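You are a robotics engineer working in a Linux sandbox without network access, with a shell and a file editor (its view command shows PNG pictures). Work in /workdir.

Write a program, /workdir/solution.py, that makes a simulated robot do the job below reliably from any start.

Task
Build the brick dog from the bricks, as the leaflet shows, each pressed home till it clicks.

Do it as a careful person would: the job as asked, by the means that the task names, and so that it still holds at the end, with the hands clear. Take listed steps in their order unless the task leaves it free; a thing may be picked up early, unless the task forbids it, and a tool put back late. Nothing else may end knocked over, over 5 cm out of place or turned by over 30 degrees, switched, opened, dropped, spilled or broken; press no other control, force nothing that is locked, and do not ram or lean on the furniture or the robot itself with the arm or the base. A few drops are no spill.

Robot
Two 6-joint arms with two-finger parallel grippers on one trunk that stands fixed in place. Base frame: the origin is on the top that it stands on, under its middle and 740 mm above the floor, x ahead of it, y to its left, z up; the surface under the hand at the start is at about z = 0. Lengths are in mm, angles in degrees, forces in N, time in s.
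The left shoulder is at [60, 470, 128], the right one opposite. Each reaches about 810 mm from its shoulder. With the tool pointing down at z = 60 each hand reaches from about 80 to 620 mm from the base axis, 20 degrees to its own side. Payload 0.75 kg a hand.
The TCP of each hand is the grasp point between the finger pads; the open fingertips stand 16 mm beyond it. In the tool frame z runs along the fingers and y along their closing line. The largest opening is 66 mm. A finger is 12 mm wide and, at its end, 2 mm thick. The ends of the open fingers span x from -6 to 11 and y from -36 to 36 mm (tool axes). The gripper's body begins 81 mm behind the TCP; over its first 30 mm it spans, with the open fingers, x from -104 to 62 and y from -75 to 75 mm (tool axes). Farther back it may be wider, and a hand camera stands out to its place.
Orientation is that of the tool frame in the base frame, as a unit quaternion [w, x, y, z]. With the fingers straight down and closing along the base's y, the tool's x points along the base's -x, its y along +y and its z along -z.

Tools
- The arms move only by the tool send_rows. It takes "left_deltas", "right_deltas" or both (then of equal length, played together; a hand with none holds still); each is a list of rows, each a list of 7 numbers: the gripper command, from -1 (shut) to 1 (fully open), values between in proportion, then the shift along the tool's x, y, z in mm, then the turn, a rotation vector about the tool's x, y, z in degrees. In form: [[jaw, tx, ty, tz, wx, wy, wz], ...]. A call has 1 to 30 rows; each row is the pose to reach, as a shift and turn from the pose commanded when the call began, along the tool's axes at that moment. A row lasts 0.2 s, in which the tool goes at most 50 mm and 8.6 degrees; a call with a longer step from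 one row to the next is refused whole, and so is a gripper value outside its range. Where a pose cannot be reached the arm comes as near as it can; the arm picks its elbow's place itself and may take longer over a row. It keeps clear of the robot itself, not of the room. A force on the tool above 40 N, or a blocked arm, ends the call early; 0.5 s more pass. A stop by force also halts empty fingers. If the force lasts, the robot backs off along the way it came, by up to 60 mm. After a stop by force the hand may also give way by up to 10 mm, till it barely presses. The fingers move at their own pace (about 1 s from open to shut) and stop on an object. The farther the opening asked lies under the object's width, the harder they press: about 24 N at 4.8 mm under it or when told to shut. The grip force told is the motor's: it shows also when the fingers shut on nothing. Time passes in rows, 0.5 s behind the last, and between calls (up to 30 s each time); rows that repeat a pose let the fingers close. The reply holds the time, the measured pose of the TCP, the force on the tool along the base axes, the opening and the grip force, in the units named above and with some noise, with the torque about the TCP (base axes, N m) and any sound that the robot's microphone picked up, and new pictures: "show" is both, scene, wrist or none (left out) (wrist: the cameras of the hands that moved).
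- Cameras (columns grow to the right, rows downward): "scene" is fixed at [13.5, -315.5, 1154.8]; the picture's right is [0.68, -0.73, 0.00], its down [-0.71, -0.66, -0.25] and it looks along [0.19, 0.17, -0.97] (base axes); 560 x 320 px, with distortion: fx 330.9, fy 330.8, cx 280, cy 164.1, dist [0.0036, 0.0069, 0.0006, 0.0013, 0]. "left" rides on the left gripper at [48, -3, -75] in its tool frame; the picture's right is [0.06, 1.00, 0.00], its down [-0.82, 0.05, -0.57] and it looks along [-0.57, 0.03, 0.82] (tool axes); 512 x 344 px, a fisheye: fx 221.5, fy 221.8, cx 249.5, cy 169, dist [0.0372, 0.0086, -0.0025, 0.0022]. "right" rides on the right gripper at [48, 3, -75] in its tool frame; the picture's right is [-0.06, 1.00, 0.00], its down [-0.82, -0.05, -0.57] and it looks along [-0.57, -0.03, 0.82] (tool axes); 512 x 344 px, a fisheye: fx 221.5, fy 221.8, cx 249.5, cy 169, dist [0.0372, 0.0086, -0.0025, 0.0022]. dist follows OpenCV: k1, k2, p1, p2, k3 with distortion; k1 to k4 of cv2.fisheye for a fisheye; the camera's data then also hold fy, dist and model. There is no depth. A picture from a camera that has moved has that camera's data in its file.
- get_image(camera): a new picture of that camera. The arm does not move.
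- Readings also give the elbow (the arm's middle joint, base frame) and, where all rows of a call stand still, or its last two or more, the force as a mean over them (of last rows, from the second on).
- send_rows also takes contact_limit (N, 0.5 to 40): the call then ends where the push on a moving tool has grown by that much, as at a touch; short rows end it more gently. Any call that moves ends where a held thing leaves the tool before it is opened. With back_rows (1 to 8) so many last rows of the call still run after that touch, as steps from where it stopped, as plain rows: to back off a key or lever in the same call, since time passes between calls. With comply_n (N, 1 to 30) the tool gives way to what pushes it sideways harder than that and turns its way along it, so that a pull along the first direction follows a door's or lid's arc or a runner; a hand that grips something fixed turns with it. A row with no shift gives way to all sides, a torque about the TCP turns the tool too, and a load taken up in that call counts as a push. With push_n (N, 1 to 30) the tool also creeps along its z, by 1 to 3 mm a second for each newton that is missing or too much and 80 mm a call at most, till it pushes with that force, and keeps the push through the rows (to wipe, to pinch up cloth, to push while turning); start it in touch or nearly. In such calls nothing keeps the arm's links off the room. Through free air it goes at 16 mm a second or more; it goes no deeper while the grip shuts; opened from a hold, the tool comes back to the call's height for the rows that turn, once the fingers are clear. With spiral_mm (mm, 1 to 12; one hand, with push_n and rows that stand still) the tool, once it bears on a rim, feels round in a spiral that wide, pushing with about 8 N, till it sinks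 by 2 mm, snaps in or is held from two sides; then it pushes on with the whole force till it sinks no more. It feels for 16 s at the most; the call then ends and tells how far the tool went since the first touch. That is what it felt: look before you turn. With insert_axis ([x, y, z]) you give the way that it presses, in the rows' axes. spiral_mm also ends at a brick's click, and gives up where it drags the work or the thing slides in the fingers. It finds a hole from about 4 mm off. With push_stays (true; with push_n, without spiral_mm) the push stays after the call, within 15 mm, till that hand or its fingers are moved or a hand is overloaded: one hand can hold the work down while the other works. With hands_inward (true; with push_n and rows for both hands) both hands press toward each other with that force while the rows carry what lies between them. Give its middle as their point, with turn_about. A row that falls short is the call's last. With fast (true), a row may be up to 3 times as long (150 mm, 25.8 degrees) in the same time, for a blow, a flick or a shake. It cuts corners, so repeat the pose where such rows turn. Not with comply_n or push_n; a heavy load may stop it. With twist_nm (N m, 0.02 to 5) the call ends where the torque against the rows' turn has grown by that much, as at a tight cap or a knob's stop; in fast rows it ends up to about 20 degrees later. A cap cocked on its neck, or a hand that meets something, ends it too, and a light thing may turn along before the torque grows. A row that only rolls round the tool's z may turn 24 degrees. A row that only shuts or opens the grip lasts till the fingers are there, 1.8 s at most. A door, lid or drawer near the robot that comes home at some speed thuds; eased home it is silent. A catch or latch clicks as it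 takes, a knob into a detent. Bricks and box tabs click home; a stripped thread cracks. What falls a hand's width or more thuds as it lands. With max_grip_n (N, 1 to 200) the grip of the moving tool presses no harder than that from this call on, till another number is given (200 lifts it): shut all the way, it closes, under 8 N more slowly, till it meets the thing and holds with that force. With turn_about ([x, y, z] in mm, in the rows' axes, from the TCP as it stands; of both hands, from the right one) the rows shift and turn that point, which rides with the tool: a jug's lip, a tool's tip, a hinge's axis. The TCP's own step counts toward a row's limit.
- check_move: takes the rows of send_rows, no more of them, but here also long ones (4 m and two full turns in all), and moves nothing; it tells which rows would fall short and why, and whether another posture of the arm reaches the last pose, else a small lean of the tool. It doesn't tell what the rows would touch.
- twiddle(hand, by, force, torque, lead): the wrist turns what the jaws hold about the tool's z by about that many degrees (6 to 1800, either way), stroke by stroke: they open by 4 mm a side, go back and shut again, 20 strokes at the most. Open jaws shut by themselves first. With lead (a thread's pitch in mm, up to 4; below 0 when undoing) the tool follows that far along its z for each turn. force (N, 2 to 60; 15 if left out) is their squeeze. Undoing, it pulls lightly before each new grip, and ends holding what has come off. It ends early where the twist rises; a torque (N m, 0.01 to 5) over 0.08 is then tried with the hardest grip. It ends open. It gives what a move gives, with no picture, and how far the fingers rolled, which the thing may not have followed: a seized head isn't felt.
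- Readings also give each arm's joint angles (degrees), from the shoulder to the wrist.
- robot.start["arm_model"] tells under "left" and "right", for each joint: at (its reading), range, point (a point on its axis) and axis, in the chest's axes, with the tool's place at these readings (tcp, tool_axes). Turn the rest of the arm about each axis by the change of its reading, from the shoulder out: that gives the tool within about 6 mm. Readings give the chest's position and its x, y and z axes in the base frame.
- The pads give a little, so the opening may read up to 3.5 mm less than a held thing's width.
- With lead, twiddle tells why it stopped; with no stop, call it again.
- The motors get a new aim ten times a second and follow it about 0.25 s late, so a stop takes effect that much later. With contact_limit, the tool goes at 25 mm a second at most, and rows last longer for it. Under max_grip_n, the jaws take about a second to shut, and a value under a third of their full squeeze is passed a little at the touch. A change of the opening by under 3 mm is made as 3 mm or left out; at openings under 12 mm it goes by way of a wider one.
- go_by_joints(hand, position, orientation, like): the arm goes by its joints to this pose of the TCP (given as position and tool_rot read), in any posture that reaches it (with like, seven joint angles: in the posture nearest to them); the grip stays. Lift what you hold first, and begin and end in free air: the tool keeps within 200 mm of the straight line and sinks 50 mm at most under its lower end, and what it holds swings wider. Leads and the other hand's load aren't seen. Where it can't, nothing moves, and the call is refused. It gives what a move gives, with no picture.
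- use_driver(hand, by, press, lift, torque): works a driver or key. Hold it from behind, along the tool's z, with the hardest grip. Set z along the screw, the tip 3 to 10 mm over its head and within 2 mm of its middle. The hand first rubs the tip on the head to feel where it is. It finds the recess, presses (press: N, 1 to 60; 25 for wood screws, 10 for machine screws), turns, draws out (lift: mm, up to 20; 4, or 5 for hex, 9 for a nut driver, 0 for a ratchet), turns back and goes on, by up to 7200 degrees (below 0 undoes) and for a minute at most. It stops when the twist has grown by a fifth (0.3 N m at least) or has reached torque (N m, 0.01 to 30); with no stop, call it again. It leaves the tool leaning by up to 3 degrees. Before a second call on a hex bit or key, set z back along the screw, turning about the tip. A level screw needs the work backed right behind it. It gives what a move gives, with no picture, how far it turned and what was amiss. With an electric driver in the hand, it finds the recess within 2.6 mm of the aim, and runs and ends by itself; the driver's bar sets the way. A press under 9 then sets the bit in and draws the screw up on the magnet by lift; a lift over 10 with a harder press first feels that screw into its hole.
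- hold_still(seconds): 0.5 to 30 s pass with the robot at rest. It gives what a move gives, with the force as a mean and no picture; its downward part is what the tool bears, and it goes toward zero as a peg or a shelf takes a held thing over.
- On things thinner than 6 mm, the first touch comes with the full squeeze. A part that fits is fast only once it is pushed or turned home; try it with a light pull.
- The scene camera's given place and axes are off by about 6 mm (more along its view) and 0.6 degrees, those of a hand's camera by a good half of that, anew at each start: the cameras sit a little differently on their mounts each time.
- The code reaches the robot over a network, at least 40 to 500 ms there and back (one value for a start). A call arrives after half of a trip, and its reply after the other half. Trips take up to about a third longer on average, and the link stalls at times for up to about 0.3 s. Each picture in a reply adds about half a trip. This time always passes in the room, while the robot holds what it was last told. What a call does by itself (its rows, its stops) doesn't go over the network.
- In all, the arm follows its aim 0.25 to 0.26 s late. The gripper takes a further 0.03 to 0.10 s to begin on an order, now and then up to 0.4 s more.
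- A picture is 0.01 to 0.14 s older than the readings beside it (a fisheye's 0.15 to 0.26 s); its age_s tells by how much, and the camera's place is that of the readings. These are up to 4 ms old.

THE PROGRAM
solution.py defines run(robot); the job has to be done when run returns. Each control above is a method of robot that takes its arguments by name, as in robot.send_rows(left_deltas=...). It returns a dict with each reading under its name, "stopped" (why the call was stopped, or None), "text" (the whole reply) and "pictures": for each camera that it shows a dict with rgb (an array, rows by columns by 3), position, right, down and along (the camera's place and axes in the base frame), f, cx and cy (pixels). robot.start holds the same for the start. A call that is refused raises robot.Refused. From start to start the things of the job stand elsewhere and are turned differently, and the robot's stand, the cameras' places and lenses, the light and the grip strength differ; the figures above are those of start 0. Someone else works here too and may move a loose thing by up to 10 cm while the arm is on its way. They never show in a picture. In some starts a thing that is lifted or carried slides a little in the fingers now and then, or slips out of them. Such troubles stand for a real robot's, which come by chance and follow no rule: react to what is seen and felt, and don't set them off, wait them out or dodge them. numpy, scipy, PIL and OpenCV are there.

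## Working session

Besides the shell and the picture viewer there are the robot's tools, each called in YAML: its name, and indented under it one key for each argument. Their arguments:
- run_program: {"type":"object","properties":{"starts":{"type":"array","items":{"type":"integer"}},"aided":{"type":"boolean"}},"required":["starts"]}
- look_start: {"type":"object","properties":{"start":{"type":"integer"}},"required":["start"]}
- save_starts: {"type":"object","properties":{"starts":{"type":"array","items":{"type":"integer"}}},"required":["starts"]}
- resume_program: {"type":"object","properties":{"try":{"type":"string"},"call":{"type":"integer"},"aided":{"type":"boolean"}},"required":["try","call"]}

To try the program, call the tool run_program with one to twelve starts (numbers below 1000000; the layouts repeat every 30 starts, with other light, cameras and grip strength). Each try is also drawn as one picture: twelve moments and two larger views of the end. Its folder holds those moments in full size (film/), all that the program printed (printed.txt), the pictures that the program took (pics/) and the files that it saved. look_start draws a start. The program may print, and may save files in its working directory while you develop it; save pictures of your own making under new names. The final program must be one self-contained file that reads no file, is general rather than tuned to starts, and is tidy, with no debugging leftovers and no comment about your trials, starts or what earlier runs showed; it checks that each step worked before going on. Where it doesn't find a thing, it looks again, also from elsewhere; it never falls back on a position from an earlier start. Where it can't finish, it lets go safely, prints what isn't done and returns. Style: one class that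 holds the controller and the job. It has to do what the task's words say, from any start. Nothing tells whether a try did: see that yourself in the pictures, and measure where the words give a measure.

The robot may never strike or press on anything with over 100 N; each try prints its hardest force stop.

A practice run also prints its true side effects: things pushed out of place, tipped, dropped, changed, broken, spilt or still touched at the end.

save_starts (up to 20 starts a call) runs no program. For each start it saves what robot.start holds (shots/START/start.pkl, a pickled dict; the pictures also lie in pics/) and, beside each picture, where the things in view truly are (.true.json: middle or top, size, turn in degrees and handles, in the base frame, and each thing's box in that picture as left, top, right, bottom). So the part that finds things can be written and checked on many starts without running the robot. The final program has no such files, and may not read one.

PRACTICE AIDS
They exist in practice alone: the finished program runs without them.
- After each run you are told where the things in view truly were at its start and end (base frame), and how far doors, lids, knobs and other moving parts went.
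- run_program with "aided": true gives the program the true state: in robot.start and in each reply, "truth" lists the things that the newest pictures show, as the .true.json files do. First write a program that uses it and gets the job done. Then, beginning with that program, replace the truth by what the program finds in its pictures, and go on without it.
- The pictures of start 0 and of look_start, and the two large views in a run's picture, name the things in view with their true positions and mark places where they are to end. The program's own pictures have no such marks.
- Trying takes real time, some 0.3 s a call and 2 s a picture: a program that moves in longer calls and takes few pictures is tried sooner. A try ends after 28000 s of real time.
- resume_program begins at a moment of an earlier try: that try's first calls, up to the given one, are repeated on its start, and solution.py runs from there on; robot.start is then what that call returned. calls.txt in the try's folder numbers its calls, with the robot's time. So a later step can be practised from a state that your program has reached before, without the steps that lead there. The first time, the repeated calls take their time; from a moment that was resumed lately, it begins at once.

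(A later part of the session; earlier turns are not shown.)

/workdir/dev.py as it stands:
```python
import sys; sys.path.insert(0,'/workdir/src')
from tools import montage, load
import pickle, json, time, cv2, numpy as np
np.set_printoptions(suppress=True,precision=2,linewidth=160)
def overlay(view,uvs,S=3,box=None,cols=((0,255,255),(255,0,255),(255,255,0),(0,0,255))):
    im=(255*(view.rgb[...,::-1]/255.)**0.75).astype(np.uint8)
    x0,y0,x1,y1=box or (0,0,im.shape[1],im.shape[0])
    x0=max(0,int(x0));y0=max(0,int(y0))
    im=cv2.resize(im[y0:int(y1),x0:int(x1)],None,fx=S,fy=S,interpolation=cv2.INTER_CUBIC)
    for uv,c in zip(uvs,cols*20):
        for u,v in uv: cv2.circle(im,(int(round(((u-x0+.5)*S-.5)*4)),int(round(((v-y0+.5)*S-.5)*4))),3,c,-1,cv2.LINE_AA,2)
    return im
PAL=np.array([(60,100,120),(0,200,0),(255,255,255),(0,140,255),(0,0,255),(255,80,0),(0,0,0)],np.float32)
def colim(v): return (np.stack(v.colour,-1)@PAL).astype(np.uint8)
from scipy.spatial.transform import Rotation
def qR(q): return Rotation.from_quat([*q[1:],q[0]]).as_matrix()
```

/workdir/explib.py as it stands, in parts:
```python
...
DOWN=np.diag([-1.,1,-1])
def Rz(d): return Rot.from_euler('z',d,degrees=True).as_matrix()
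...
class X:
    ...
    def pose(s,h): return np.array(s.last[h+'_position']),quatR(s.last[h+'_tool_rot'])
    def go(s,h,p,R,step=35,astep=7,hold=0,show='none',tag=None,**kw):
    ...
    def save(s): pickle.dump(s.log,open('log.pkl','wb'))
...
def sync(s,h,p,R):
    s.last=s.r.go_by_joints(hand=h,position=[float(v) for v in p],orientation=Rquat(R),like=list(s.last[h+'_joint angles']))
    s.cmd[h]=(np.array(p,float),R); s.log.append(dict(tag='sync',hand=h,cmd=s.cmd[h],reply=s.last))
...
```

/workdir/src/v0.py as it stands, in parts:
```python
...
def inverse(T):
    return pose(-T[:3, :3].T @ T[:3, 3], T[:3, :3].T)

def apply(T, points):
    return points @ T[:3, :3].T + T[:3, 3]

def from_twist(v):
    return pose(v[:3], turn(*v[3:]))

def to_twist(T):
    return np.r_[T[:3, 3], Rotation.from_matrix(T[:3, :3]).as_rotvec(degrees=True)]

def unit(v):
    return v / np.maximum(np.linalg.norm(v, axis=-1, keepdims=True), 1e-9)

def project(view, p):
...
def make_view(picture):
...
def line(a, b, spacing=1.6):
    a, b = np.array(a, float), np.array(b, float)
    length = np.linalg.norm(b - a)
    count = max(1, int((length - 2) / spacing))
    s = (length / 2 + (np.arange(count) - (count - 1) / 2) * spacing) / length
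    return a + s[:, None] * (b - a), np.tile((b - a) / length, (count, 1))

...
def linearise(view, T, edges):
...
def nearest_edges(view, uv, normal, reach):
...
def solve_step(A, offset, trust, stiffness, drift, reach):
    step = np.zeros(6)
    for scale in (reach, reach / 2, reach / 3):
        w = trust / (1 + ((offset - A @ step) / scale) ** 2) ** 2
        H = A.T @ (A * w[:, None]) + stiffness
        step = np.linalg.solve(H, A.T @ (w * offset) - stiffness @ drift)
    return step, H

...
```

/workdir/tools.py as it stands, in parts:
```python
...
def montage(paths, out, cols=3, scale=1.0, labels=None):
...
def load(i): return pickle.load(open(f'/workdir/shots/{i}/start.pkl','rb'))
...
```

View /workdir/tmp/a.png

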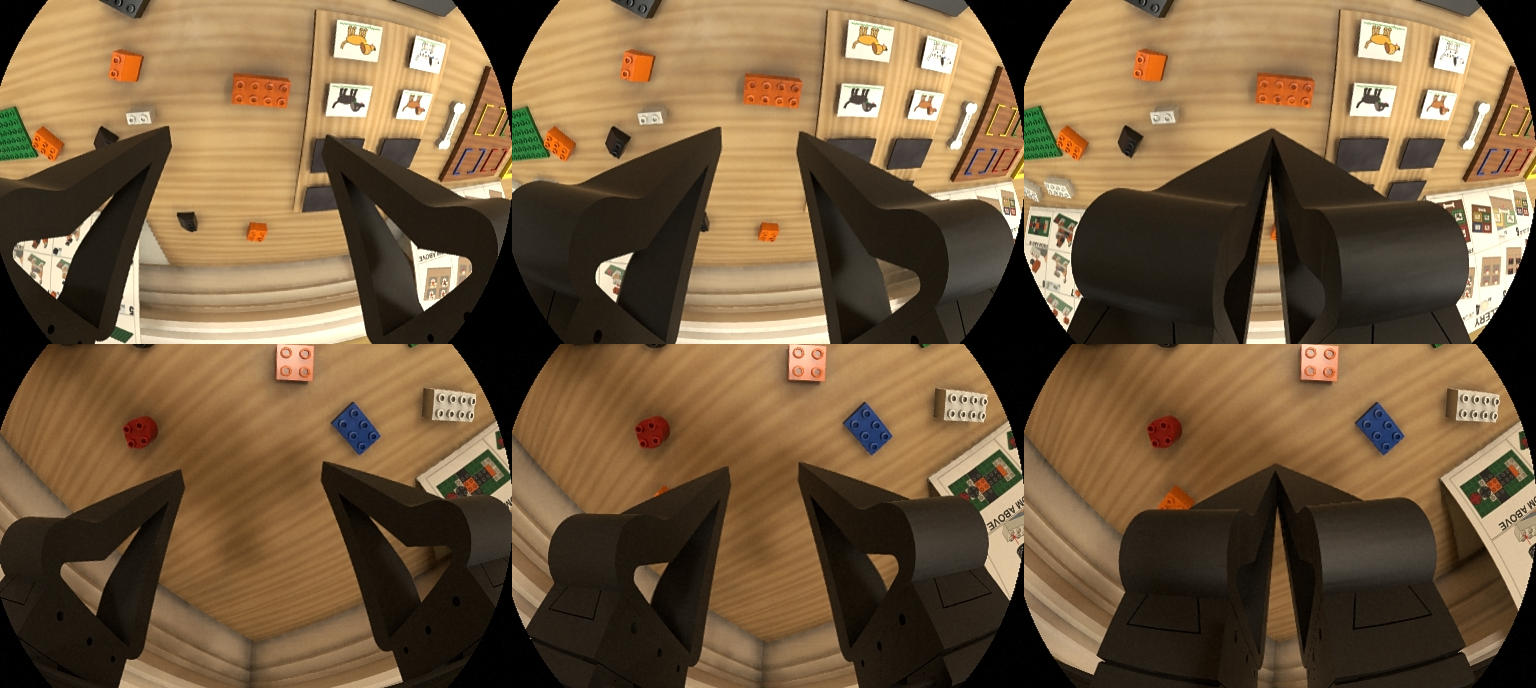

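```bash
cd /workdir; cat > t5.py <<'E'
from dev import *; from v0 import *
L=pickle.load(open('runs/006_start0/log.pkl','rb'))
ims=[]
for i in (2,3,4,5,8,9,10,11):
    l=L[i]; h=l['hand']; v=make_view(l['reply']['pictures'][h]); r=l['reply']
    g=v.rgb[...,0].astype(np.float32); g=cv2.resize(g,None,fx=4,fy=4,interpolation=cv2.INTER_CUBIC)
    m=(g<(105 if h=='left' else 75)).astype(np.uint8); m=cv2.morphologyEx(m,cv2.MORPH_OPEN,np.ones((3,3)))
    cs,_=cv2.findContours(m,cv2.RETR_EXTERNAL,cv2.CHAIN_APPROX_NONE); c=max(cs,key=len)
    pts=np.vstack([cv2.approxPolyDP(c,4,True)[:,0] for c in cs if len(c)>1000])/4-.375
    pts=pts[(pts[:,1]>110)&(pts[:,1]<340)&(pts[:,0]>40)&(pts[:,0]<470)]
    print(h,r[h+'_grip_width'],pts.round(1).tolist())
    M=inverse(pose(r[h+'_position'],qR(r[h+'_tool_rot'])))@v.camera
print(M)
for i in(4,10):
    l=L[i]; im=l['reply']['pictures'][l['hand']]['rgb'][100:344,60:460,::-1]
    ims.append((255*(im/160.).clip(0,1)**0.5).astype(np.uint8))
montage(ims,'tmp/a.png',2,2)
E
python3 t5.py
```

```text
left 65.9 [[311.6, 140.4], [309.9, 148.4], [310.1, 171.6], [326.4, 171.6], [329.9, 183.9], [314.1, 184.9], [307.1, 186.9], [303.9, 197.1], [301.9, 211.1], [336.4, 208.4], [338.6, 210.4], [355.9, 279.9], [365.9, 332.4], [469.1, 202.9], [464.4, 202.6], [465.6, 200.9], [461.1, 196.9], [448.9, 189.1], [406.1, 167.9], [408.9, 165.9], [419.6, 138.9], [386.1, 137.6], [382.9, 140.1], [380.9, 139.1], [376.4, 147.4], [375.4, 153.9], [361.9, 148.1], [363.9, 140.1], [362.9, 138.4], [338.9, 138.4], [326.6, 134.4], [324.4, 137.9], [315.4, 138.4], [168.1, 125.9], [164.1, 125.9], [118.1, 140.4], [117.6, 135.6], [101.1, 125.6], [98.1, 129.4], [93.9, 140.4], [94.6, 149.6], [94.9, 339.9], [108.9, 335.9], [131.9, 334.6], [131.9, 333.1], [116.4, 326.9], [114.6, 324.6],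 [127.6, 272.1], [132.1, 262.1], [131.9, 257.6], [154.1, 189.4], [171.1, 146.9]]
left 49.9 [[308.4, 133.1], [304.1, 153.6], [312.4, 185.6], [306.6, 186.9], [305.4, 189.4], [301.9, 211.4], [318.6, 210.4], [332.6, 270.4], [342.9, 330.9], [456.1, 201.1], [445.9, 198.1], [411.9, 179.1], [391.6, 169.6], [393.9, 167.6], [408.1, 166.6], [419.6, 140.4], [418.9, 138.6], [386.1, 137.4], [382.9, 140.1], [380.6, 139.1], [376.4, 146.9], [374.4, 159.6], [372.4, 160.1], [359.4, 153.4], [363.6, 138.6], [338.4, 136.9], [324.1, 137.9], [312.9, 133.4], [186.6, 126.4], [177.9, 127.6], [121.9, 147.4], [114.1, 148.9], [118.6, 136.6], [100.9, 125.6], [98.1, 128.9], [92.9, 142.4], [97.1, 151.9], [100.1, 154.6], [97.9, 156.9], [136.9, 332.4], [142.9, 309.1], [147.9, 310.9], [158.1, 309.1], [154.1, 305.1], [155.6, 304.1], [154.9, 303.1], [145.9, 302.1], [145.1, 303.6], [144.4, 300.1], [163.9, 222.6], [188.6, 147.4]]
left 32.0 [[287.1, 131.9], [284.4, 153.9], [303.4, 248.1], [463.1, 199.1], [443.1, 200.4], [423.6, 204.6], [394.1, 206.9], [428.1, 200.9], [400.9, 185.9], [400.9, 180.4], [389.6, 179.6], [357.4, 163.1], [356.6, 161.6], [363.1, 141.9], [362.6, 138.4], [328.6, 137.4], [316.1, 138.4], [312.9, 141.1], [303.4, 136.6], [303.4, 131.4], [301.6, 136.1], [290.1, 131.4], [207.6, 126.9], [189.4, 132.1], [137.9, 151.9], [93.1, 170.9], [67.4, 183.6], [58.1, 185.9], [165.9, 332.1], [187.6, 230.9], [191.9, 231.4], [195.9, 229.9], [196.4, 221.1], [192.1, 209.9], [208.6, 149.4]]
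left 16.0 [[267.9, 130.4], [266.4, 156.9], [280.6, 250.4], [467.1, 290.6], [466.4, 216.6], [465.9, 212.4], [460.1, 210.4], [457.4, 206.1], [441.6, 200.4], [436.1, 199.6], [414.6, 202.1], [403.4, 201.1], [399.6, 199.4], [399.1, 197.4], [396.6, 198.1], [394.6, 196.4], [401.6, 180.1], [390.9, 179.1], [383.6, 180.9], [374.1, 180.1], [369.9, 181.9], [352.1, 172.1], [351.1, 170.4], [354.1, 169.4], [356.1, 165.4], [363.6, 138.1], [347.6, 136.6], [316.9, 137.6], [311.4, 140.1], [309.9, 147.4], [308.4, 148.1], [303.4, 145.9], [302.4, 143.1], [300.6, 144.6], [271.6, 130.1], [227.9, 128.1], [223.1, 127.6], [164.6, 152.1], [93.6, 186.4], [80.9, 188.1], [52.1, 183.9], [210.6, 228.4], [227.9, 148.9]]
right 65.9 [[180.4, 125.1], [131.4, 143.1], [72.9, 168.6], [64.9, 173.9], [125.9, 314.9], [136.4, 313.9], [143.4, 303.4], [153.6, 252.1], [158.6, 239.6], [157.6, 237.4], [173.1, 178.1], [184.4, 144.9], [436.4, 142.1], [445.6, 154.4], [448.4, 148.9], [455.4, 149.6], [452.9, 146.4], [456.4, 142.6], [453.9, 137.9], [455.1, 135.6], [458.4, 133.6], [462.6, 137.9], [466.6, 152.9], [465.9, 144.6], [461.9, 142.1], [458.6, 142.1], [456.6, 143.9], [455.9, 148.4], [461.4, 153.4], [446.6, 155.9], [425.6, 147.9], [416.6, 136.1], [415.1, 135.9], [415.1, 142.9], [411.4, 143.1], [358.1, 126.1], [327.9, 117.9], [322.6, 117.9], [321.1, 138.1], [349.1, 209.9], [372.9, 291.9], [376.9, 300.9], [381.4, 305.6], [385.6, 307.1], [392.4, 306.9], [402.9, 336.4], [400.9, 338.6]]
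right 49.9 [[195.9, 123.6], [140.9, 144.9], [83.9, 171.9], [41.9, 171.9], [148.1, 318.9], [155.4, 318.4], [158.6, 315.9], [164.1, 305.1], [179.9, 221.1], [199.9, 142.9], [436.1, 141.9], [443.1, 151.4], [442.6, 153.4], [430.1, 154.9], [417.1, 136.4], [415.4, 137.1], [416.4, 150.6], [414.6, 151.1], [336.9, 125.4], [312.4, 118.4], [305.9, 118.1], [304.1, 137.1], [318.1, 174.1], [332.1, 218.6], [352.4, 297.6], [355.1, 304.4], [360.4, 311.1], [369.4, 312.1]]
right 32.0 [[215.4, 122.6], [210.1, 123.1], [174.1, 138.1], [126.4, 159.9], [107.9, 169.9], [68.6, 169.1], [58.4, 171.9], [49.1, 178.4], [41.9, 238.6], [175.4, 322.9], [180.6, 321.9], [184.1, 318.9], [186.4, 315.1], [189.9, 300.4], [203.4, 214.1], [218.4, 141.6], [436.1, 142.1], [441.9, 149.9], [441.9, 151.9], [426.9, 153.4], [425.9, 152.4], [427.6, 151.1], [416.6, 136.9], [415.4, 139.6], [416.9, 153.6], [418.6, 153.9], [398.4, 156.1], [386.9, 150.6], [337.9, 133.1], [292.4, 118.9], [286.1, 119.1], [285.6, 135.9], [309.4, 220.9], [328.1, 304.9], [332.9, 314.6], [336.1, 317.1], [341.1, 318.1], [466.4, 167.1]]
right 16.0 [[232.9, 121.6], [225.1, 123.1], [184.6, 141.1], [132.1, 167.9], [90.4, 167.9], [77.1, 173.1], [70.9, 179.9], [64.9, 190.4], [59.6, 209.6], [60.9, 228.1], [66.1, 242.1], [43.9, 304.6], [201.4, 325.4], [207.9, 322.1], [212.1, 308.9], [223.4, 215.9], [234.9, 140.9], [268.9, 119.4], [269.9, 142.9], [287.4, 218.4], [303.1, 302.4], [308.1, 317.9], [311.1, 321.1], [314.4, 321.6], [460.6, 200.1], [436.9, 162.6], [416.1, 134.6], [416.4, 152.6], [372.9, 156.4], [294.9, 126.1], [274.9, 119.6], [437.1, 141.9], [446.6, 154.6], [448.4, 149.1], [455.1, 149.1], [453.4, 145.1], [456.9, 142.4], [454.4, 137.9], [455.4, 135.9], [459.1, 133.6], [463.4, 137.9], [468.9, 157.4], [465.6, 152.6], [466.9, 147.4], [464.9, 146.9], [466.6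, 145.1], [464.9, 143.1], [459.1, 142.1], [456.9, 143.6], [456.9, 149.4], [463.1, 152.9], [463.4, 154.4], [460.9, 155.9], [457.6, 152.6], [457.1, 157.4], [455.4, 159.4], [449.6, 158.9], [458.4, 172.6]]
[[ -0.06  -0.82  -0.57  48.66]
 [  1.    -0.05  -0.03   3.31]
 [ -0.    -0.58   0.82 -74.83]
 [  0.     0.     0.     1.  ]]
```

View /workdir/tmp/a.png

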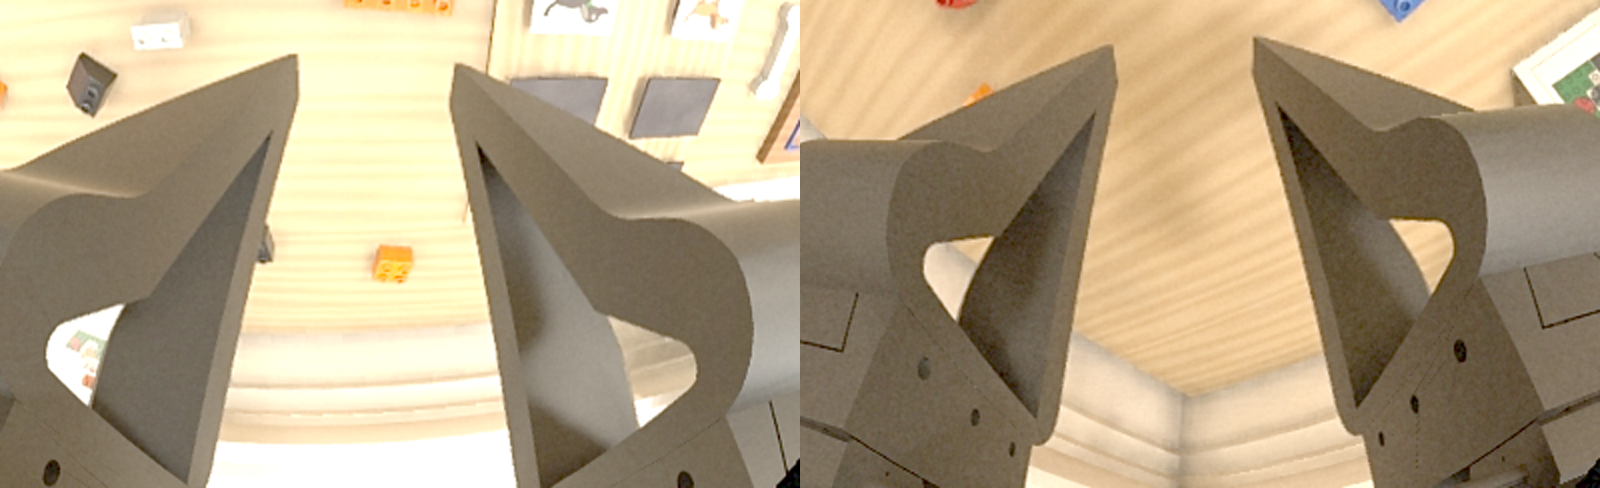

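```bash
cd /workdir; cat > t6.py <<'E'
from dev import *; from v0 import *
from scipy.optimize import least_squares
L=pickle.load(open('runs/006_start0/log.pkl','rb'))
V={};M={}
for h,ii in(('left',range(2,8)),('right',range(8,14))):
    Ms=[]
    for i in ii:
        r=L[i]['reply']; v=make_view(r['pictures'][h]); V[h,round(r[h+'_grip_width'])]=v
        Ms.append(inverse(pose(r[h+'_position'],qR(r[h+'_tool_rot'])))@v.camera)
    M[h]=Ms[0]; print(h,np.mean(Ms,0).round(4).tolist())
obs={'right':{'A':[(-1,65.9,181,124.8),(-1,49.9,196.6,123.4),(-1,32,215.9,122.3),(-1,16,233.4,121.4),(1,65.9,322.3,117.6),(1,49.9,305.6,117.9),(1,32,286,118.7),(1,16,268.7,119.2)],
 'B':[(-1,65.9,184.4,144.9),(-1,49.9,199.9,142.9),(-1,32,218.4,141.6),(-1,16,234.9,140.9),(1,65.9,321.1,138.1),(1,49.9,304.1,137.1),(1,32,285.6,137)],
 'C':[(-1,65.9,143.4,303.4),(-1,49.9,164.1,305.1),(-1,32,188,307),(-1,16,212.1,308.9),(1,65.9,374,296),(1,49.9,352.4,299),(1,32,328,303)],
 'D':[(-1,32,154,165.5),(1,32,351,166)],
 'E':[(-1,65.9,64.9,173.9),(-1,49.9,83.9,171.9),(-1,32,107.9,169.9),(-1,16,132.1,167.9),(1,32,398,156)]},
 'left':{'A':[(-1,65.9,168.6,125.7),(-1,49.9,187,126.2),(-1,32,208.2,126.8),(-1,16,228,127.8),(1,65.9,326.4,134.2),(1,49.9,308.2,132.9),(1,32,287,131.7),(1,16,267.8,130.3)],
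 'B':[(-1,65.9,171.1,146.9),(-1,49.9,188.6,147.4),(-1,32,208.6,149.4),(-1,16,227.9,148.9),(1,49.9,304.1,153.6),(1,32,284.4,153)],
 'D':[(-1,32,131,198),(1,32,365,207)]}}
for h in obs:
    v=V[h,66]
    for k,o in obs[h].items():
        o=np.array(o)
        def res(p):
            X=np.c_[np.full(len(o),p[0]),p[1]+o[:,0]*(o[:,1]/2+(p[3] if k in'E' else 0)),np.full(len(o),p[2])]
            return np.r_[(project(v,apply(inverse(M[h]),X))-o[:,2:]).ravel(),p[3]*1e-4]
        s=least_squares(res,[0,0,0,0]); print(h,k,s.x,np.abs(s.fun).max().round(2))
E
python3 t6.py
```

```text
left [[0.0581, -0.8164, -0.5746, 47.664], [0.9983, 0.0473, 0.0337, -2.9982], [-0.0004, -0.5756, 0.8178, -74.5594], [0.0, 0.0, 0.0, 1.0]]
right [[-0.0611, -0.8165, -0.5741, 48.5415], [0.9981, -0.0505, -0.0344, 3.337], [-0.0009, -0.5752, 0.818, -74.4408], [0.0, 0.0, 0.0, 1.0]]
right A [10.24  1.63 18.81  0.  ] 0.59
right B [ 0.54  1.53 17.99  0.  ] 1.2
right C [ -7.97   1.16 -54.65   0.  ] 11.38
right D [ 29.73   2.39 -46.4    0.  ] 5.38
right E [ 21.51   1.75 -32.87  21.45] 0.89
left A [10.27 -1.43  6.7   0.  ] 0.54
left B [ 0.5  -1.41  6.16  0.  ] 0.74
left D [ 28.2   -1.73 -54.74   0.  ] 0.42
```

```bash
cd /workdir; cat > t7.py <<'E'
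from dev import *; from v0 import *
from scipy.optimize import least_squares
L=pickle.load(open('runs/006_start0/log.pkl','rb'))
def getM(r,h,v): return inverse(pose(r[h+'_position'],qR(r[h+'_tool_rot'])))@v.camera
G=np.array([10.2,0.5,-9,29,1.5,21.5,21.5,0.0])
def segs(g):
    A=np.array([g[0],g[7],16]);B=np.array([g[1],g[7],16]);C=np.array([g[2],g[7],-55]);D=np.array([g[3],g[7],-48]);A2=np.array([g[0],g[4],16]);E=np.array([g[5],g[6],-35])
    return [(A,B,8),(B,B+(C-B)*.8,40),(A2,A2+(E-A2)*.8,40),(A,A+(D-A)*.5,15)]
def model(g,w):
    P=[];Tn=[];tag=[]
    for s in(-1,1):
        for k,(a,b,n) in enumerate(segs(g)):
            t=np.linspace(.15 if k==0 else .03,.85 if k==0 else 1,n)[:,None]
            P.append((a+(b-a)*t+[0,w/2,0])*[1,s,1]); Tn.append(np.tile(unit(b-a)*[1,s,1],(n,1))); tag+=[k]*n
    return Record(points=np.vstack(P),tangents=np.vstack(Tn),tags=np.array(tag))
def fit(v,T,g,w,reaches=(10,10,8,6,4,3,2,2,1.5)):
    e=model(g,w); start=T; S=np.diag(1/np.array([8,8,8,.4,.4,.4])**2)
    for r in reaches:
        uv,n,A,_=linearise(v,T,e); o,tr=nearest_edges(v,uv,n,r); tr=tr*np.where(e.tags==3,0.0 if r>3 else .3,np.where(e.tags==0,3,1))
        st,H=solve_step(A,o,tr,S,to_twist(inverse(start)@T),r); T=T@from_twist(st)
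    return T,np.mean((tr*np.exp(-.5*((o-A@st)/.5)**2))[e.tags<3])
def search(v,T0,g,w):
    best=max((fit(v,T0@pose((dx,dy,dz)),g,w) for dx in(-9,-4,1) for dy in(-3,3) for dz in(-9,-2,5)),key=lambda f:f[1]); return best
data=[]
for h,ii in(('left',(2,3,4,5)),('right',(8,9,10,11))):
    D=[]
    for i in ii:
        r=L[i]['reply']; v=make_view(r['pictures'][h]); D.append((v,r[h+'_grip_width'])); 
    T0=inverse(getM(r,h,v)); data.append([T0,search(D[0][0],T0,G,D[0][1])[0],D])
for i in range(30):
    s=load(i)
    for h in('left','right'):
        v=make_view(s['pictures'][h]); T0=inverse(getM(s,h,v)); T,m=search(v,T0,G,s[h+'_grip_width'])
        if m>.5: data.append([T0,T,[(v,s[h+'_grip_width'])]])
print(len(data))
for it in range(5):
    HH=np.eye(8)*1e-3; bb=np.zeros(8); ms=[]
    for d in data:
        As=[];Bs=[];os=[];ws=[]
        for v,w in d[2]:
            e=model(G,w); uv,n,A,J=linearise(v,d[1],e); o,tr=nearest_edges(v,uv,n,2)
            B=np.stack([np.einsum('ni,ni->n',A[:,:3],model(G+np.eye(8)[k],w).points-e.points) for k in range(8)],1)
            As.append(A);Bs.append(B);os.append(o);ws.append(tr/(1+(o/.6)**2)**2*np.where(e.tags==3,.3,1)*len(d[2]))
        A,B,o,w=np.vstack(As),np.vstack(Bs),np.concatenate(os),np.concatenate(ws)
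        S=np.diag(1/np.array([8,8,8,.4,.4,.4])**2)*.5; X=np.c_[A,B]; H=X.T@(X*w[:,None]); H[:6,:6]+=S; b=X.T@(w*o); b[:6]-=S@to_twist(inverse(d[0])@d[1])
        Hi=np.linalg.inv(H[:6,:6]); HH+=H[6:,6:]-H[6:,:6]@Hi@H[:6,6:]; bb+=b[6:]-H[6:,:6]@Hi@b[:6]; d.append((Hi,H,b)); ms.append(np.sqrt(np.sum(w*o*o)/w.sum()))
    dg=np.linalg.solve(HH,bb); G=G+dg
    for d in data:
        Hi,H,b=d.pop(); d[1]=d[1]@from_twist(Hi@(b[:6]-H[:6,6:]@dg))
    print(G,np.mean(ms))
E=np.array([to_twist(inverse(d[0])@d[1]) for d in data]); print(E.mean(0),E.std(0),E.min(0),E.max(0)); print(E[:2]); print(np.corrcoef(E[:,0],E[:,2]))
montage([overlay(d[2][k][0],[project(d[2][k][0],apply(d[1],model(G,d[2][k][1]).points))],2.5,(90,100,420,260)) for d in data[:2] for k in(0,2)],'tmp/a.png',2)
E
python3 t7.py
```

```text
62
[  7.82  -2.22 -12.66  25.38   1.36  18.49  21.93   0.15] 0.20929196554109666
[  7.79  -2.33 -13.14  24.8    1.25  18.25  22.5    0.21] 0.18772328239382133
[  7.78  -2.39 -13.44  24.21   1.19  18.12  22.81   0.24] 0.1837820450336756
[  7.73  -2.43 -13.65  23.75   1.24  18.06  22.85   0.28] 0.18153165808493882
[  7.66  -2.48 -13.84  23.47   1.33  18.04  22.81   0.33] 0.17823778344193306
[-0.   -0.29  1.92  0.1   0.    0.  ] [3.23 1.91 4.06 0.43 0.21 0.28] [-7.24 -4.93 -8.11 -0.86 -0.41 -0.68] [ 7.28  4.53 11.38  1.03  0.47  0.7 ]
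[[ 2.3  -1.23 -7.91  0.56 -0.24  0.34]
 [ 2.52  1.6   3.06 -0.3  -0.19 -0.16]]
[[ 1.   -0.66]
 [-0.66  1.  ]]
```

View /workdir/tmp/a.png

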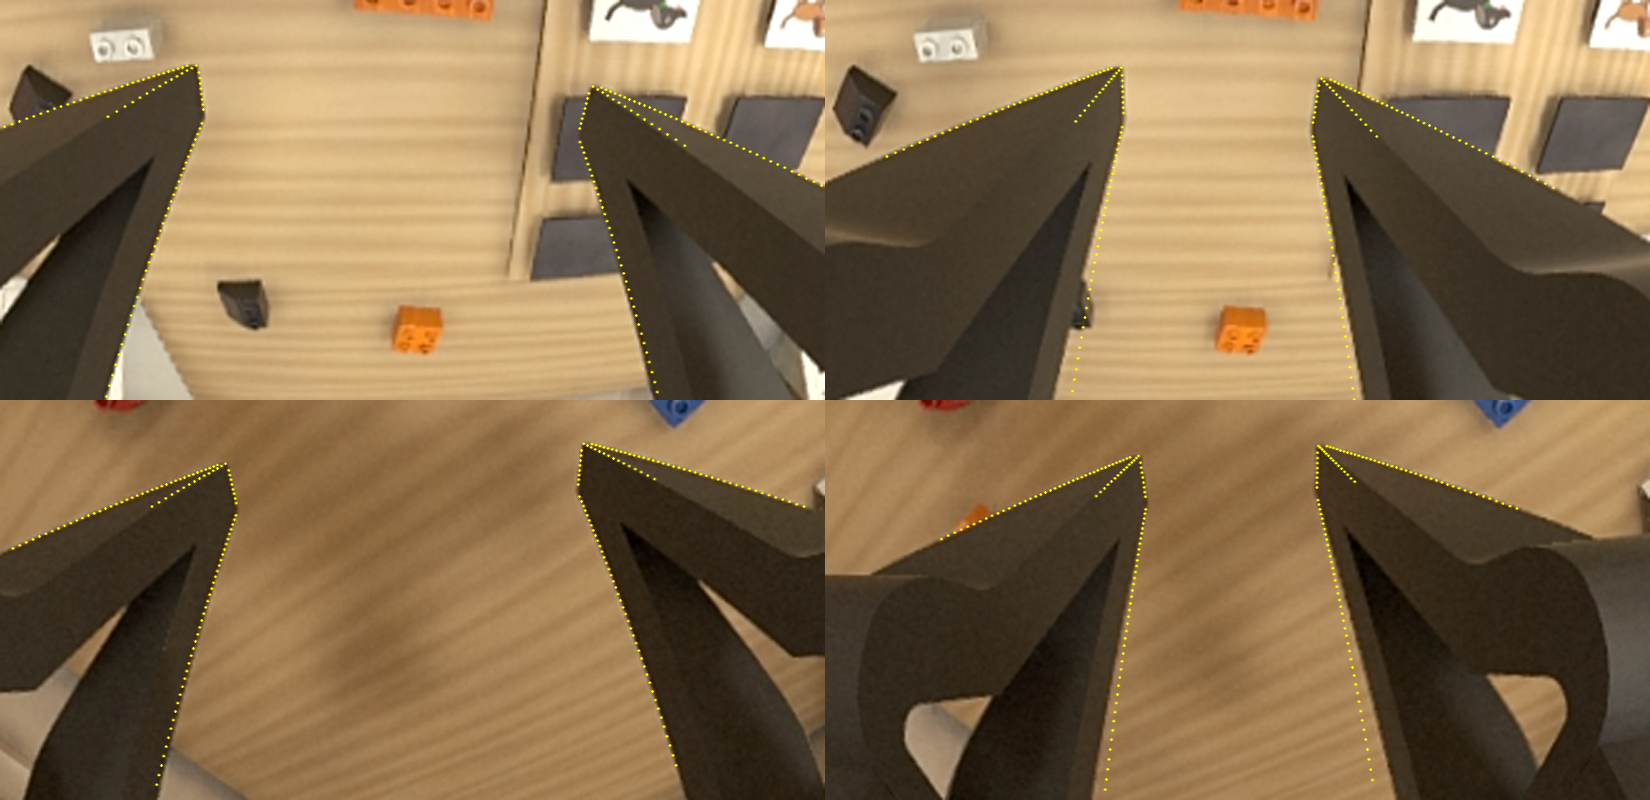

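```bash
cd /workdir; python3 - <<'E'
s=open('t7.py').read()
s=s.replace("G=np.array([10.2,0.5,-9,29,1.5,21.5,21.5,0.0])","G=np.array([7.7,-2.5,-13,24,1.3,18,22.8,0.0,2,2])")
s=s.replace("C=np.array([g[2],g[7],-55]);D=np.array([g[3],g[7],-48])","C=np.array([g[2],g[8],-55]);D=np.array([g[3],g[9],-48])")
s=s.replace("np.eye(8)","np.eye(10)").replace("np.zeros(8)","np.zeros(10)").replace("range(8)]","range(10)]").replace("nearest_edges(v,uv,n,2)","nearest_edges(v,uv,n,4 if it<4 else 2)").replace("for it in range(5)","for it in range(12)").replace("    print(G,np.mean(ms))","print(G,np.mean(ms))")
s=s.replace("for dx in(-9,-4,1)","for dx in(-5,0,5)").replace("for dz in(-9,-2,5)","for dz in(-6,1,8)")
open('t7.py','w').write(s)
E
python3 t7.py
```

```text
62
[  7.97  -1.83 -27.71  19.87   1.63  17.99  24.31  -0.07   7.12   7.56] 0.141668609033946
[-0.   -0.29  0.74  0.1   0.    0.  ] [3.27 2.02 4.12 0.18 0.21 0.21] [-7.36 -5.33 -9.16 -0.4  -0.48 -0.65] [ 7.27  4.61 10.34  0.63  0.55  0.47]
[[ 2.26 -1.36 -8.98  0.27 -0.13  0.09]
 [ 2.46  1.66  2.04 -0.15 -0.15 -0.04]]
[[ 1.   -0.67]
 [-0.67  1.  ]]
```

View /workdir/tmp/a.png

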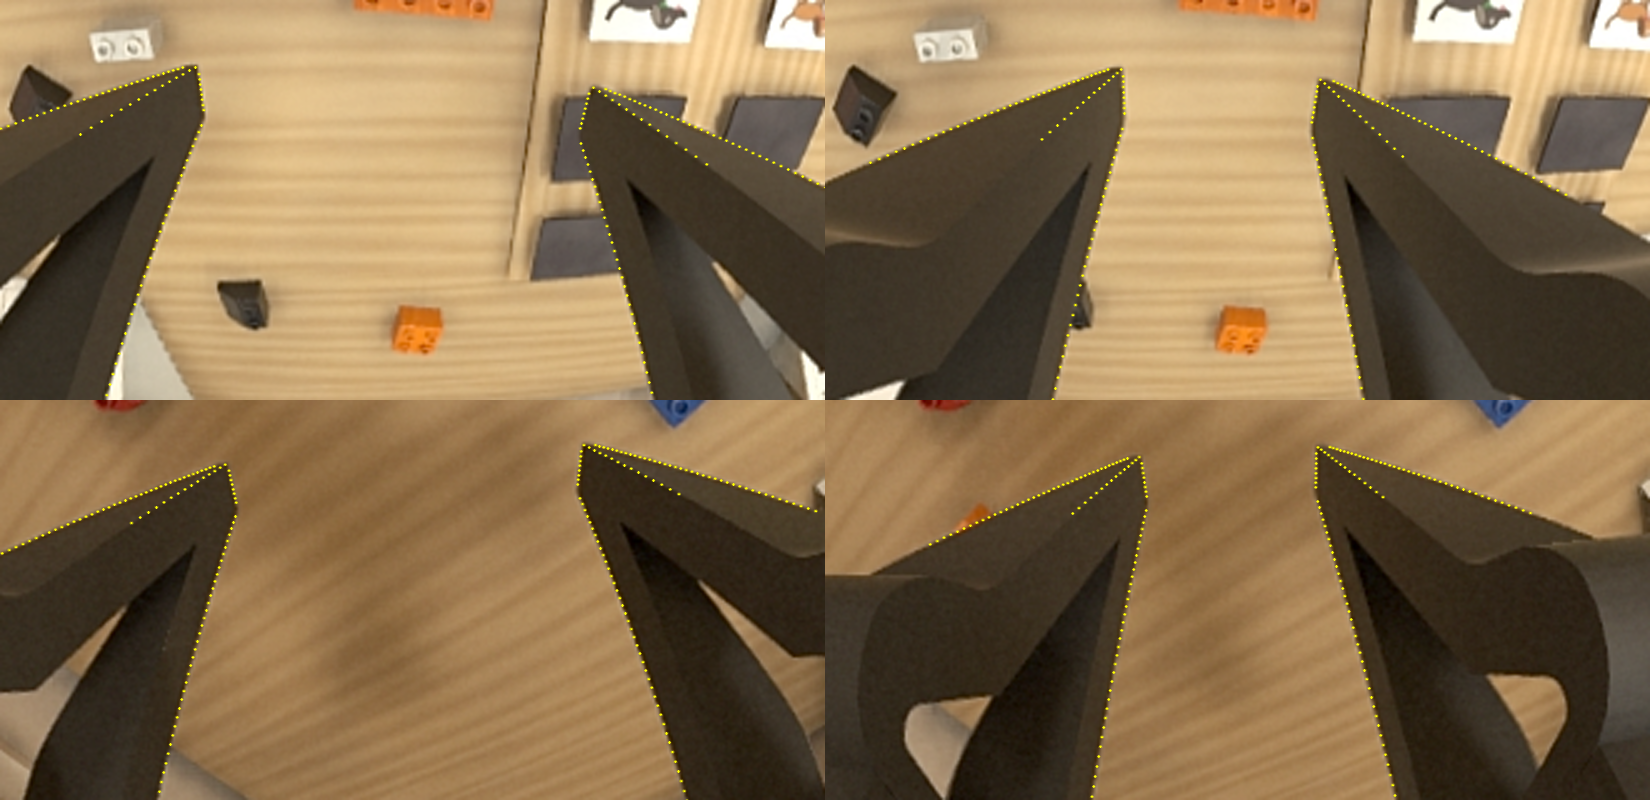

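```bash
cd /workdir
cat >> t4.py <<'E'
Q=np.array([o[5][[0,1,3,4,5,6]] for o in out]); dQ=np.diff(Q,axis=0); pre=D[1:]+dQ
can=np.full((700,1500,3),255,np.uint8)
for j in range(6):
    ox,oy=250+500*(j%3),175+350*(j//3)
    for k in np.arange(-2,2.1,.5): cv2.line(can,(int(ox+k*110),oy-165),(int(ox+k*110),oy+165),(220,220,220)); cv2.line(can,(ox-230,int(oy-k*160)),(ox+230,int(oy-k*160)),(220,220,220)) if abs(k)<=1 else 0
    for i in range(len(dQ)):
        if abs(dQ[i,j])<1 and abs(pre[i,j])<2.2: cv2.circle(can,(int(ox+pre[i,j]*110),int(oy-dQ[i,j]*160)),2,[(255,0,0),(0,150,0),(0,0,255)][min(2,(i+1)//94)],-1)
cv2.imwrite('tmp/a.png',can)
E
python3 t4.py >/dev/null
```

```text
(no output)
```

View /workdir/tmp/a.png

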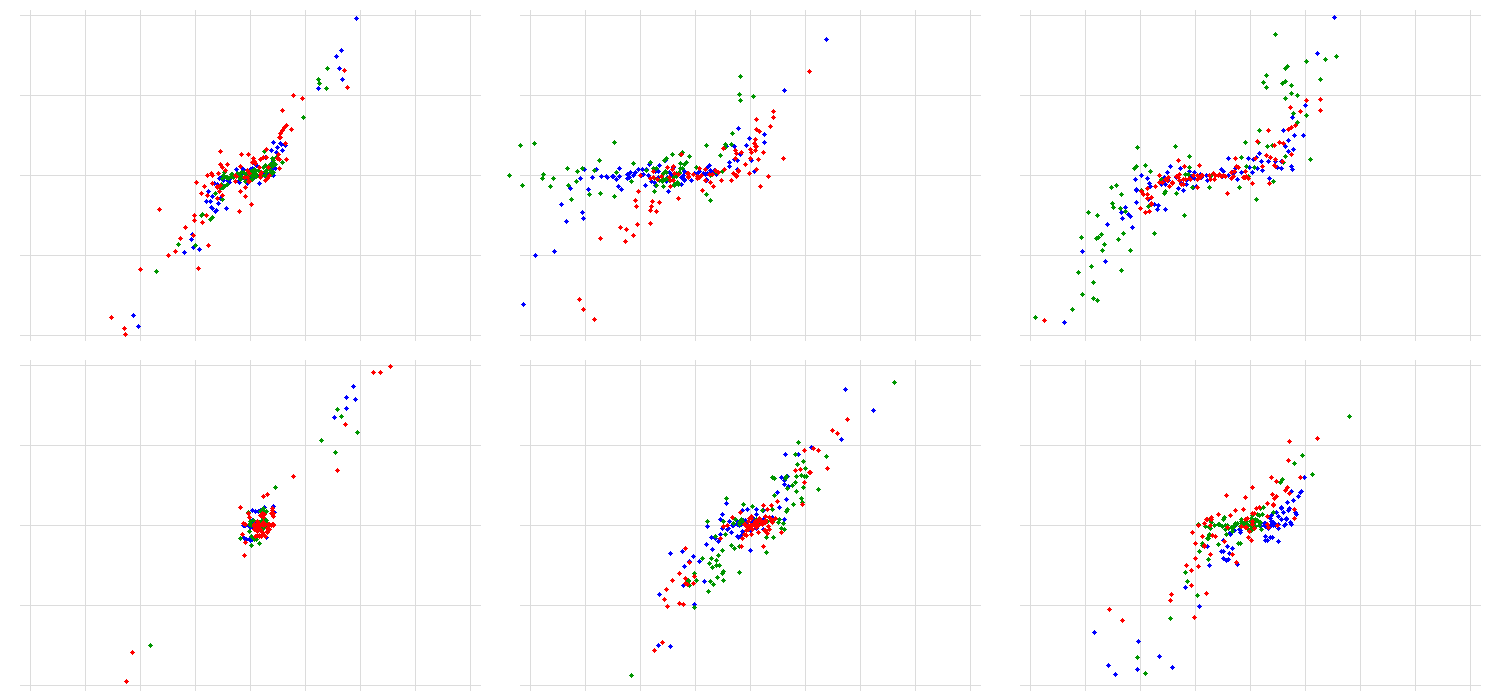

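```bash
cd /workdir; cat explib.py > solution.py; cat >> solution.py <<'E'
def run(robot):
    import io,contextlib
    x=X(robot); rng=np.random.default_rng(1)
    with contextlib.redirect_stdout(io.StringIO()):
      x.sync('left',[250,400,220],DOWN)
      for h,s in(('right',-1),('left',1)):
        for P in [(380,-60),(420,150),(300,40),(180,120),(180,240),(300,250),(400,330),(300,400 if s>0 else 520),(250,300),(330,100)]:
            for k in range(3):
                p=np.array([P[0],s*P[1] if P[1]>0 else s*20,[75,110,170][k]])
                az=np.degrees(np.arctan2(p[1]-s*470,p[0]-60))
                yaw=az+rng.uniform(-130,130)
                if P[0]>350: yaw=rng.uniform(-60,60)
                if k==0:
                    x.sync(h,p+[0,0,110],Rz(yaw)@DOWN); x.go(h,p,x.cmd[h][1],hold=3,show='wrist',tag='v')
                else:
                    try:
                        x.sync(h,p+[0,0,30],Rz(yaw)@DOWN); x.go(h,p+rng.uniform(-15,15,3),x.cmd[h][1],hold=3,show='wrist',tag='v')
                    except robot.Refused as e: pass
        x.sync(h,[250,s*450,220],DOWN)
    x.save()
E
```

```text
(no output)
```

run_program:
  starts: [0,6]
  aided: true

```text
start 0: the program crashed; ended at 2 s after 2 calls; force stops 0; side effects: none; picture: runs/007_start0/film.png
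truly, at the start (base frame, mm): green base plate middle [302.0, -206.0, 5.0], turned 89.0 degrees; white two-by-four brick middle [417.0, -166.0, 12.0], turned 79.0 degrees; white two-by-four brick middle [180.0, -271.0, 12.0], turned 28.0 degrees; red round brick middle [248.0, -575.0, 12.0], turned -33.0 degrees; orange two-by-two brick middle [161.0, -353.0, 12.0], turned -154.0 degrees; orange two-by-two brick middle [300.0, -417.0, 12.0], turned 51.0 degrees; white two-by-eight brick middle [100.0, -116.0, 12.0], turned 19.0 degrees; orange two-by-two brick middle [314.0, -637.0, 12.0], turned -177.0 degrees; black two-by-three brick middle [162.0, 131.0, 12.0], turned 53.0 degrees; orange two-by-three brick middle [327.0, -61.0, 12.0], turned 41.0 degrees; orange two-by-two sloped brick middle [240.0, 117.0, 12.0], turned 65.0 degrees; blue two-by-three building plate middle [389.0, -401.0, 5.0], turned -170.0 degrees; white one-by-two brick middle [303.0, 122.0, 12.0], turned -92.0 degrees; white two-by-four brick middle [423.0, -288.0, 12.0], turned -121.0 degrees; orange two-by-four brick middle [282.0, 270.0, 12.0], turned 83.0 degrees; black round plate middle [178.0, -500.0, 5.0], turned 95.0 degrees
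truly, at the end (base frame, mm): green base plate middle [302.0, -206.0, 5.0], turned 89.0 degrees; white two-by-four brick middle [417.0, -166.0, 12.0], turned 79.0 degrees; white two-by-four brick middle [180.0, -271.0, 12.0], turned 28.0 degrees; red round brick middle [248.0, -575.0, 12.0], turned -33.0 degrees; orange two-by-two brick middle [161.0, -353.0, 12.0], turned -154.0 degrees; orange two-by-two brick middle [300.0, -417.0, 12.0], turned 51.0 degrees; white two-by-eight brick middle [100.0, -116.0, 12.0], turned 19.0 degrees; orange two-by-two brick middle [314.0, -637.0, 12.0], turned -177.0 degrees; black two-by-three brick middle [162.0, 131.0, 12.0], turned 53.0 degrees; orange two-by-three brick middle [327.0, -61.0, 12.0], turned 41.0 degrees; orange two-by-two sloped brick middle [240.0, 117.0, 12.0], turned 65.0 degrees; blue two-by-three building plate middle [389.0, -401.0, 5.0], turned -170.0 degrees; white one-by-two brick middle [303.0, 122.0, 12.0], turned -92.0 degrees; white two-by-four brick middle [423.0, -288.0, 12.0], turned -121.0 degrees; orange two-by-four brick middle [282.0, 270.0, 12.0], turned 83.0 degrees; black round plate middle [178.0, -500.0, 5.0], turned 95.0 degrees
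Traceback (most recent call last):
  File "solution.py", line 51, in run
    x.sync(h,p+[0,0,110],Rz(yaw)@DOWN); x.go(h,p,x.cmd[h][1],hold=3,show='wrist',tag='v')
    ~~~~~~^^^^^^^^^^^^^^^^^^^^^^^^^^^^
  File "solution.py", line 35, in sync
    s.last=s.r.go_by_joints(hand=h,position=[float(v) for v in p],orientation=Rquat(R),like=list(s.last[h+'_joint angles']))
           ~~~~~~~~~~~~~~~~^^^^^^^^^^^^^^^^^^^^^^^^^^^^^^^^^^^^^^^^^^^^^^^^^^^^^^^^^^^^^^^^^^^^^^^^^^^^^^^^^^^^^^^^^^^^^^^^^
Refused: it found no way there; nothing moved

start 6: the program crashed; ended at 2 s after 2 calls; force stops 0; side effects: none; picture: runs/007_start6/film.png
truly, at the start (base frame, mm): green base plate middle [311.0, -112.0, 5.0], turned -88.0 degrees; white two-by-four brick middle [471.0, -307.0, 12.0], turned -94.0 degrees; white two-by-four brick middle [507.0, -454.0, 12.0], turned -38.0 degrees; red round brick middle [244.0, -517.0, 12.0], turned 116.0 degrees; orange two-by-two brick middle [352.0, -245.0, 12.0], turned -110.0 degrees; orange two-by-two brick middle [405.0, -504.0, 12.0], turned -49.0 degrees; white two-by-eight brick middle [405.0, 107.0, 12.0], turned -111.0 degrees; orange two-by-two brick middle [463.0, -63.0, 12.0], turned 41.0 degrees; black two-by-three brick middle [178.0, 12.0, 12.0], turned 96.0 degrees; orange two-by-three brick middle [319.0, 41.0, 12.0], turned -109.0 degrees; orange two-by-two sloped brick middle [303.0, 345.0, 12.0], turned -16.0 degrees; blue two-by-three building plate middle [281.0, -265.0, 5.0], turned 120.0 degrees; white one-by-two brick middle [392.0, -30.0, 12.0], turned 56.0 degrees; white two-by-four brick middle [282.0, -366.0, 12.0], turned 112.0 degrees; orange two-by-four brick middle [568.0,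 195.0, 12.0], turned 79.0 degrees; black round plate middle [157.0, -190.0, 5.0], turned -128.0 degrees
truly, at the end (base frame, mm): green base plate middle [311.0, -112.0, 5.0], turned -88.0 degrees; white two-by-four brick middle [471.0, -307.0, 12.0], turned -94.0 degrees; white two-by-four brick middle [507.0, -454.0, 12.0], turned -38.0 degrees; red round brick middle [244.0, -517.0, 12.0], turned 116.0 degrees; orange two-by-two brick middle [352.0, -245.0, 12.0], turned -110.0 degrees; orange two-by-two brick middle [405.0, -504.0, 12.0], turned -49.0 degrees; white two-by-eight brick middle [405.0, 107.0, 12.0], turned -111.0 degrees; orange two-by-two brick middle [463.0, -63.0, 12.0], turned 41.0 degrees; black two-by-three brick middle [178.0, 12.0, 12.0], turned 96.0 degrees; orange two-by-three brick middle [319.0, 41.0, 12.0], turned -109.0 degrees; orange two-by-two sloped brick middle [303.0, 345.0, 12.0], turned -16.0 degrees; blue two-by-three building plate middle [281.0, -265.0, 5.0], turned 120.0 degrees; white one-by-two brick middle [392.0, -30.0, 12.0], turned 56.0 degrees; white two-by-four brick middle [282.0, -366.0, 12.0], turned 112.0 degrees; orange two-by-four brick middle [568.0, 195.0, 12.0], turned 79.0 degrees; black round plate middle [157.0, -190.0, 5.0], turned -128.0 degrees
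Traceback (most recent call last):
  File "solution.py", line 51, in run
    x.sync(h,p+[0,0,110],Rz(yaw)@DOWN); x.go(h,p,x.cmd[h][1],hold=3,show='wrist',tag='v')
    ~~~~~~^^^^^^^^^^^^^^^^^^^^^^^^^^^^
  File "solution.py", line 35, in sync
    s.last=s.r.go_by_joints(hand=h,position=[float(v) for v in p],orientation=Rquat(R),like=list(s.last[h+'_joint angles']))
           ~~~~~~~~~~~~~~~~^^^^^^^^^^^^^^^^^^^^^^^^^^^^^^^^^^^^^^^^^^^^^^^^^^^^^^^^^^^^^^^^^^^^^^^^^^^^^^^^^^^^^^^^^^^^^^^^^
Refused: it found no way there; nothing moved
```

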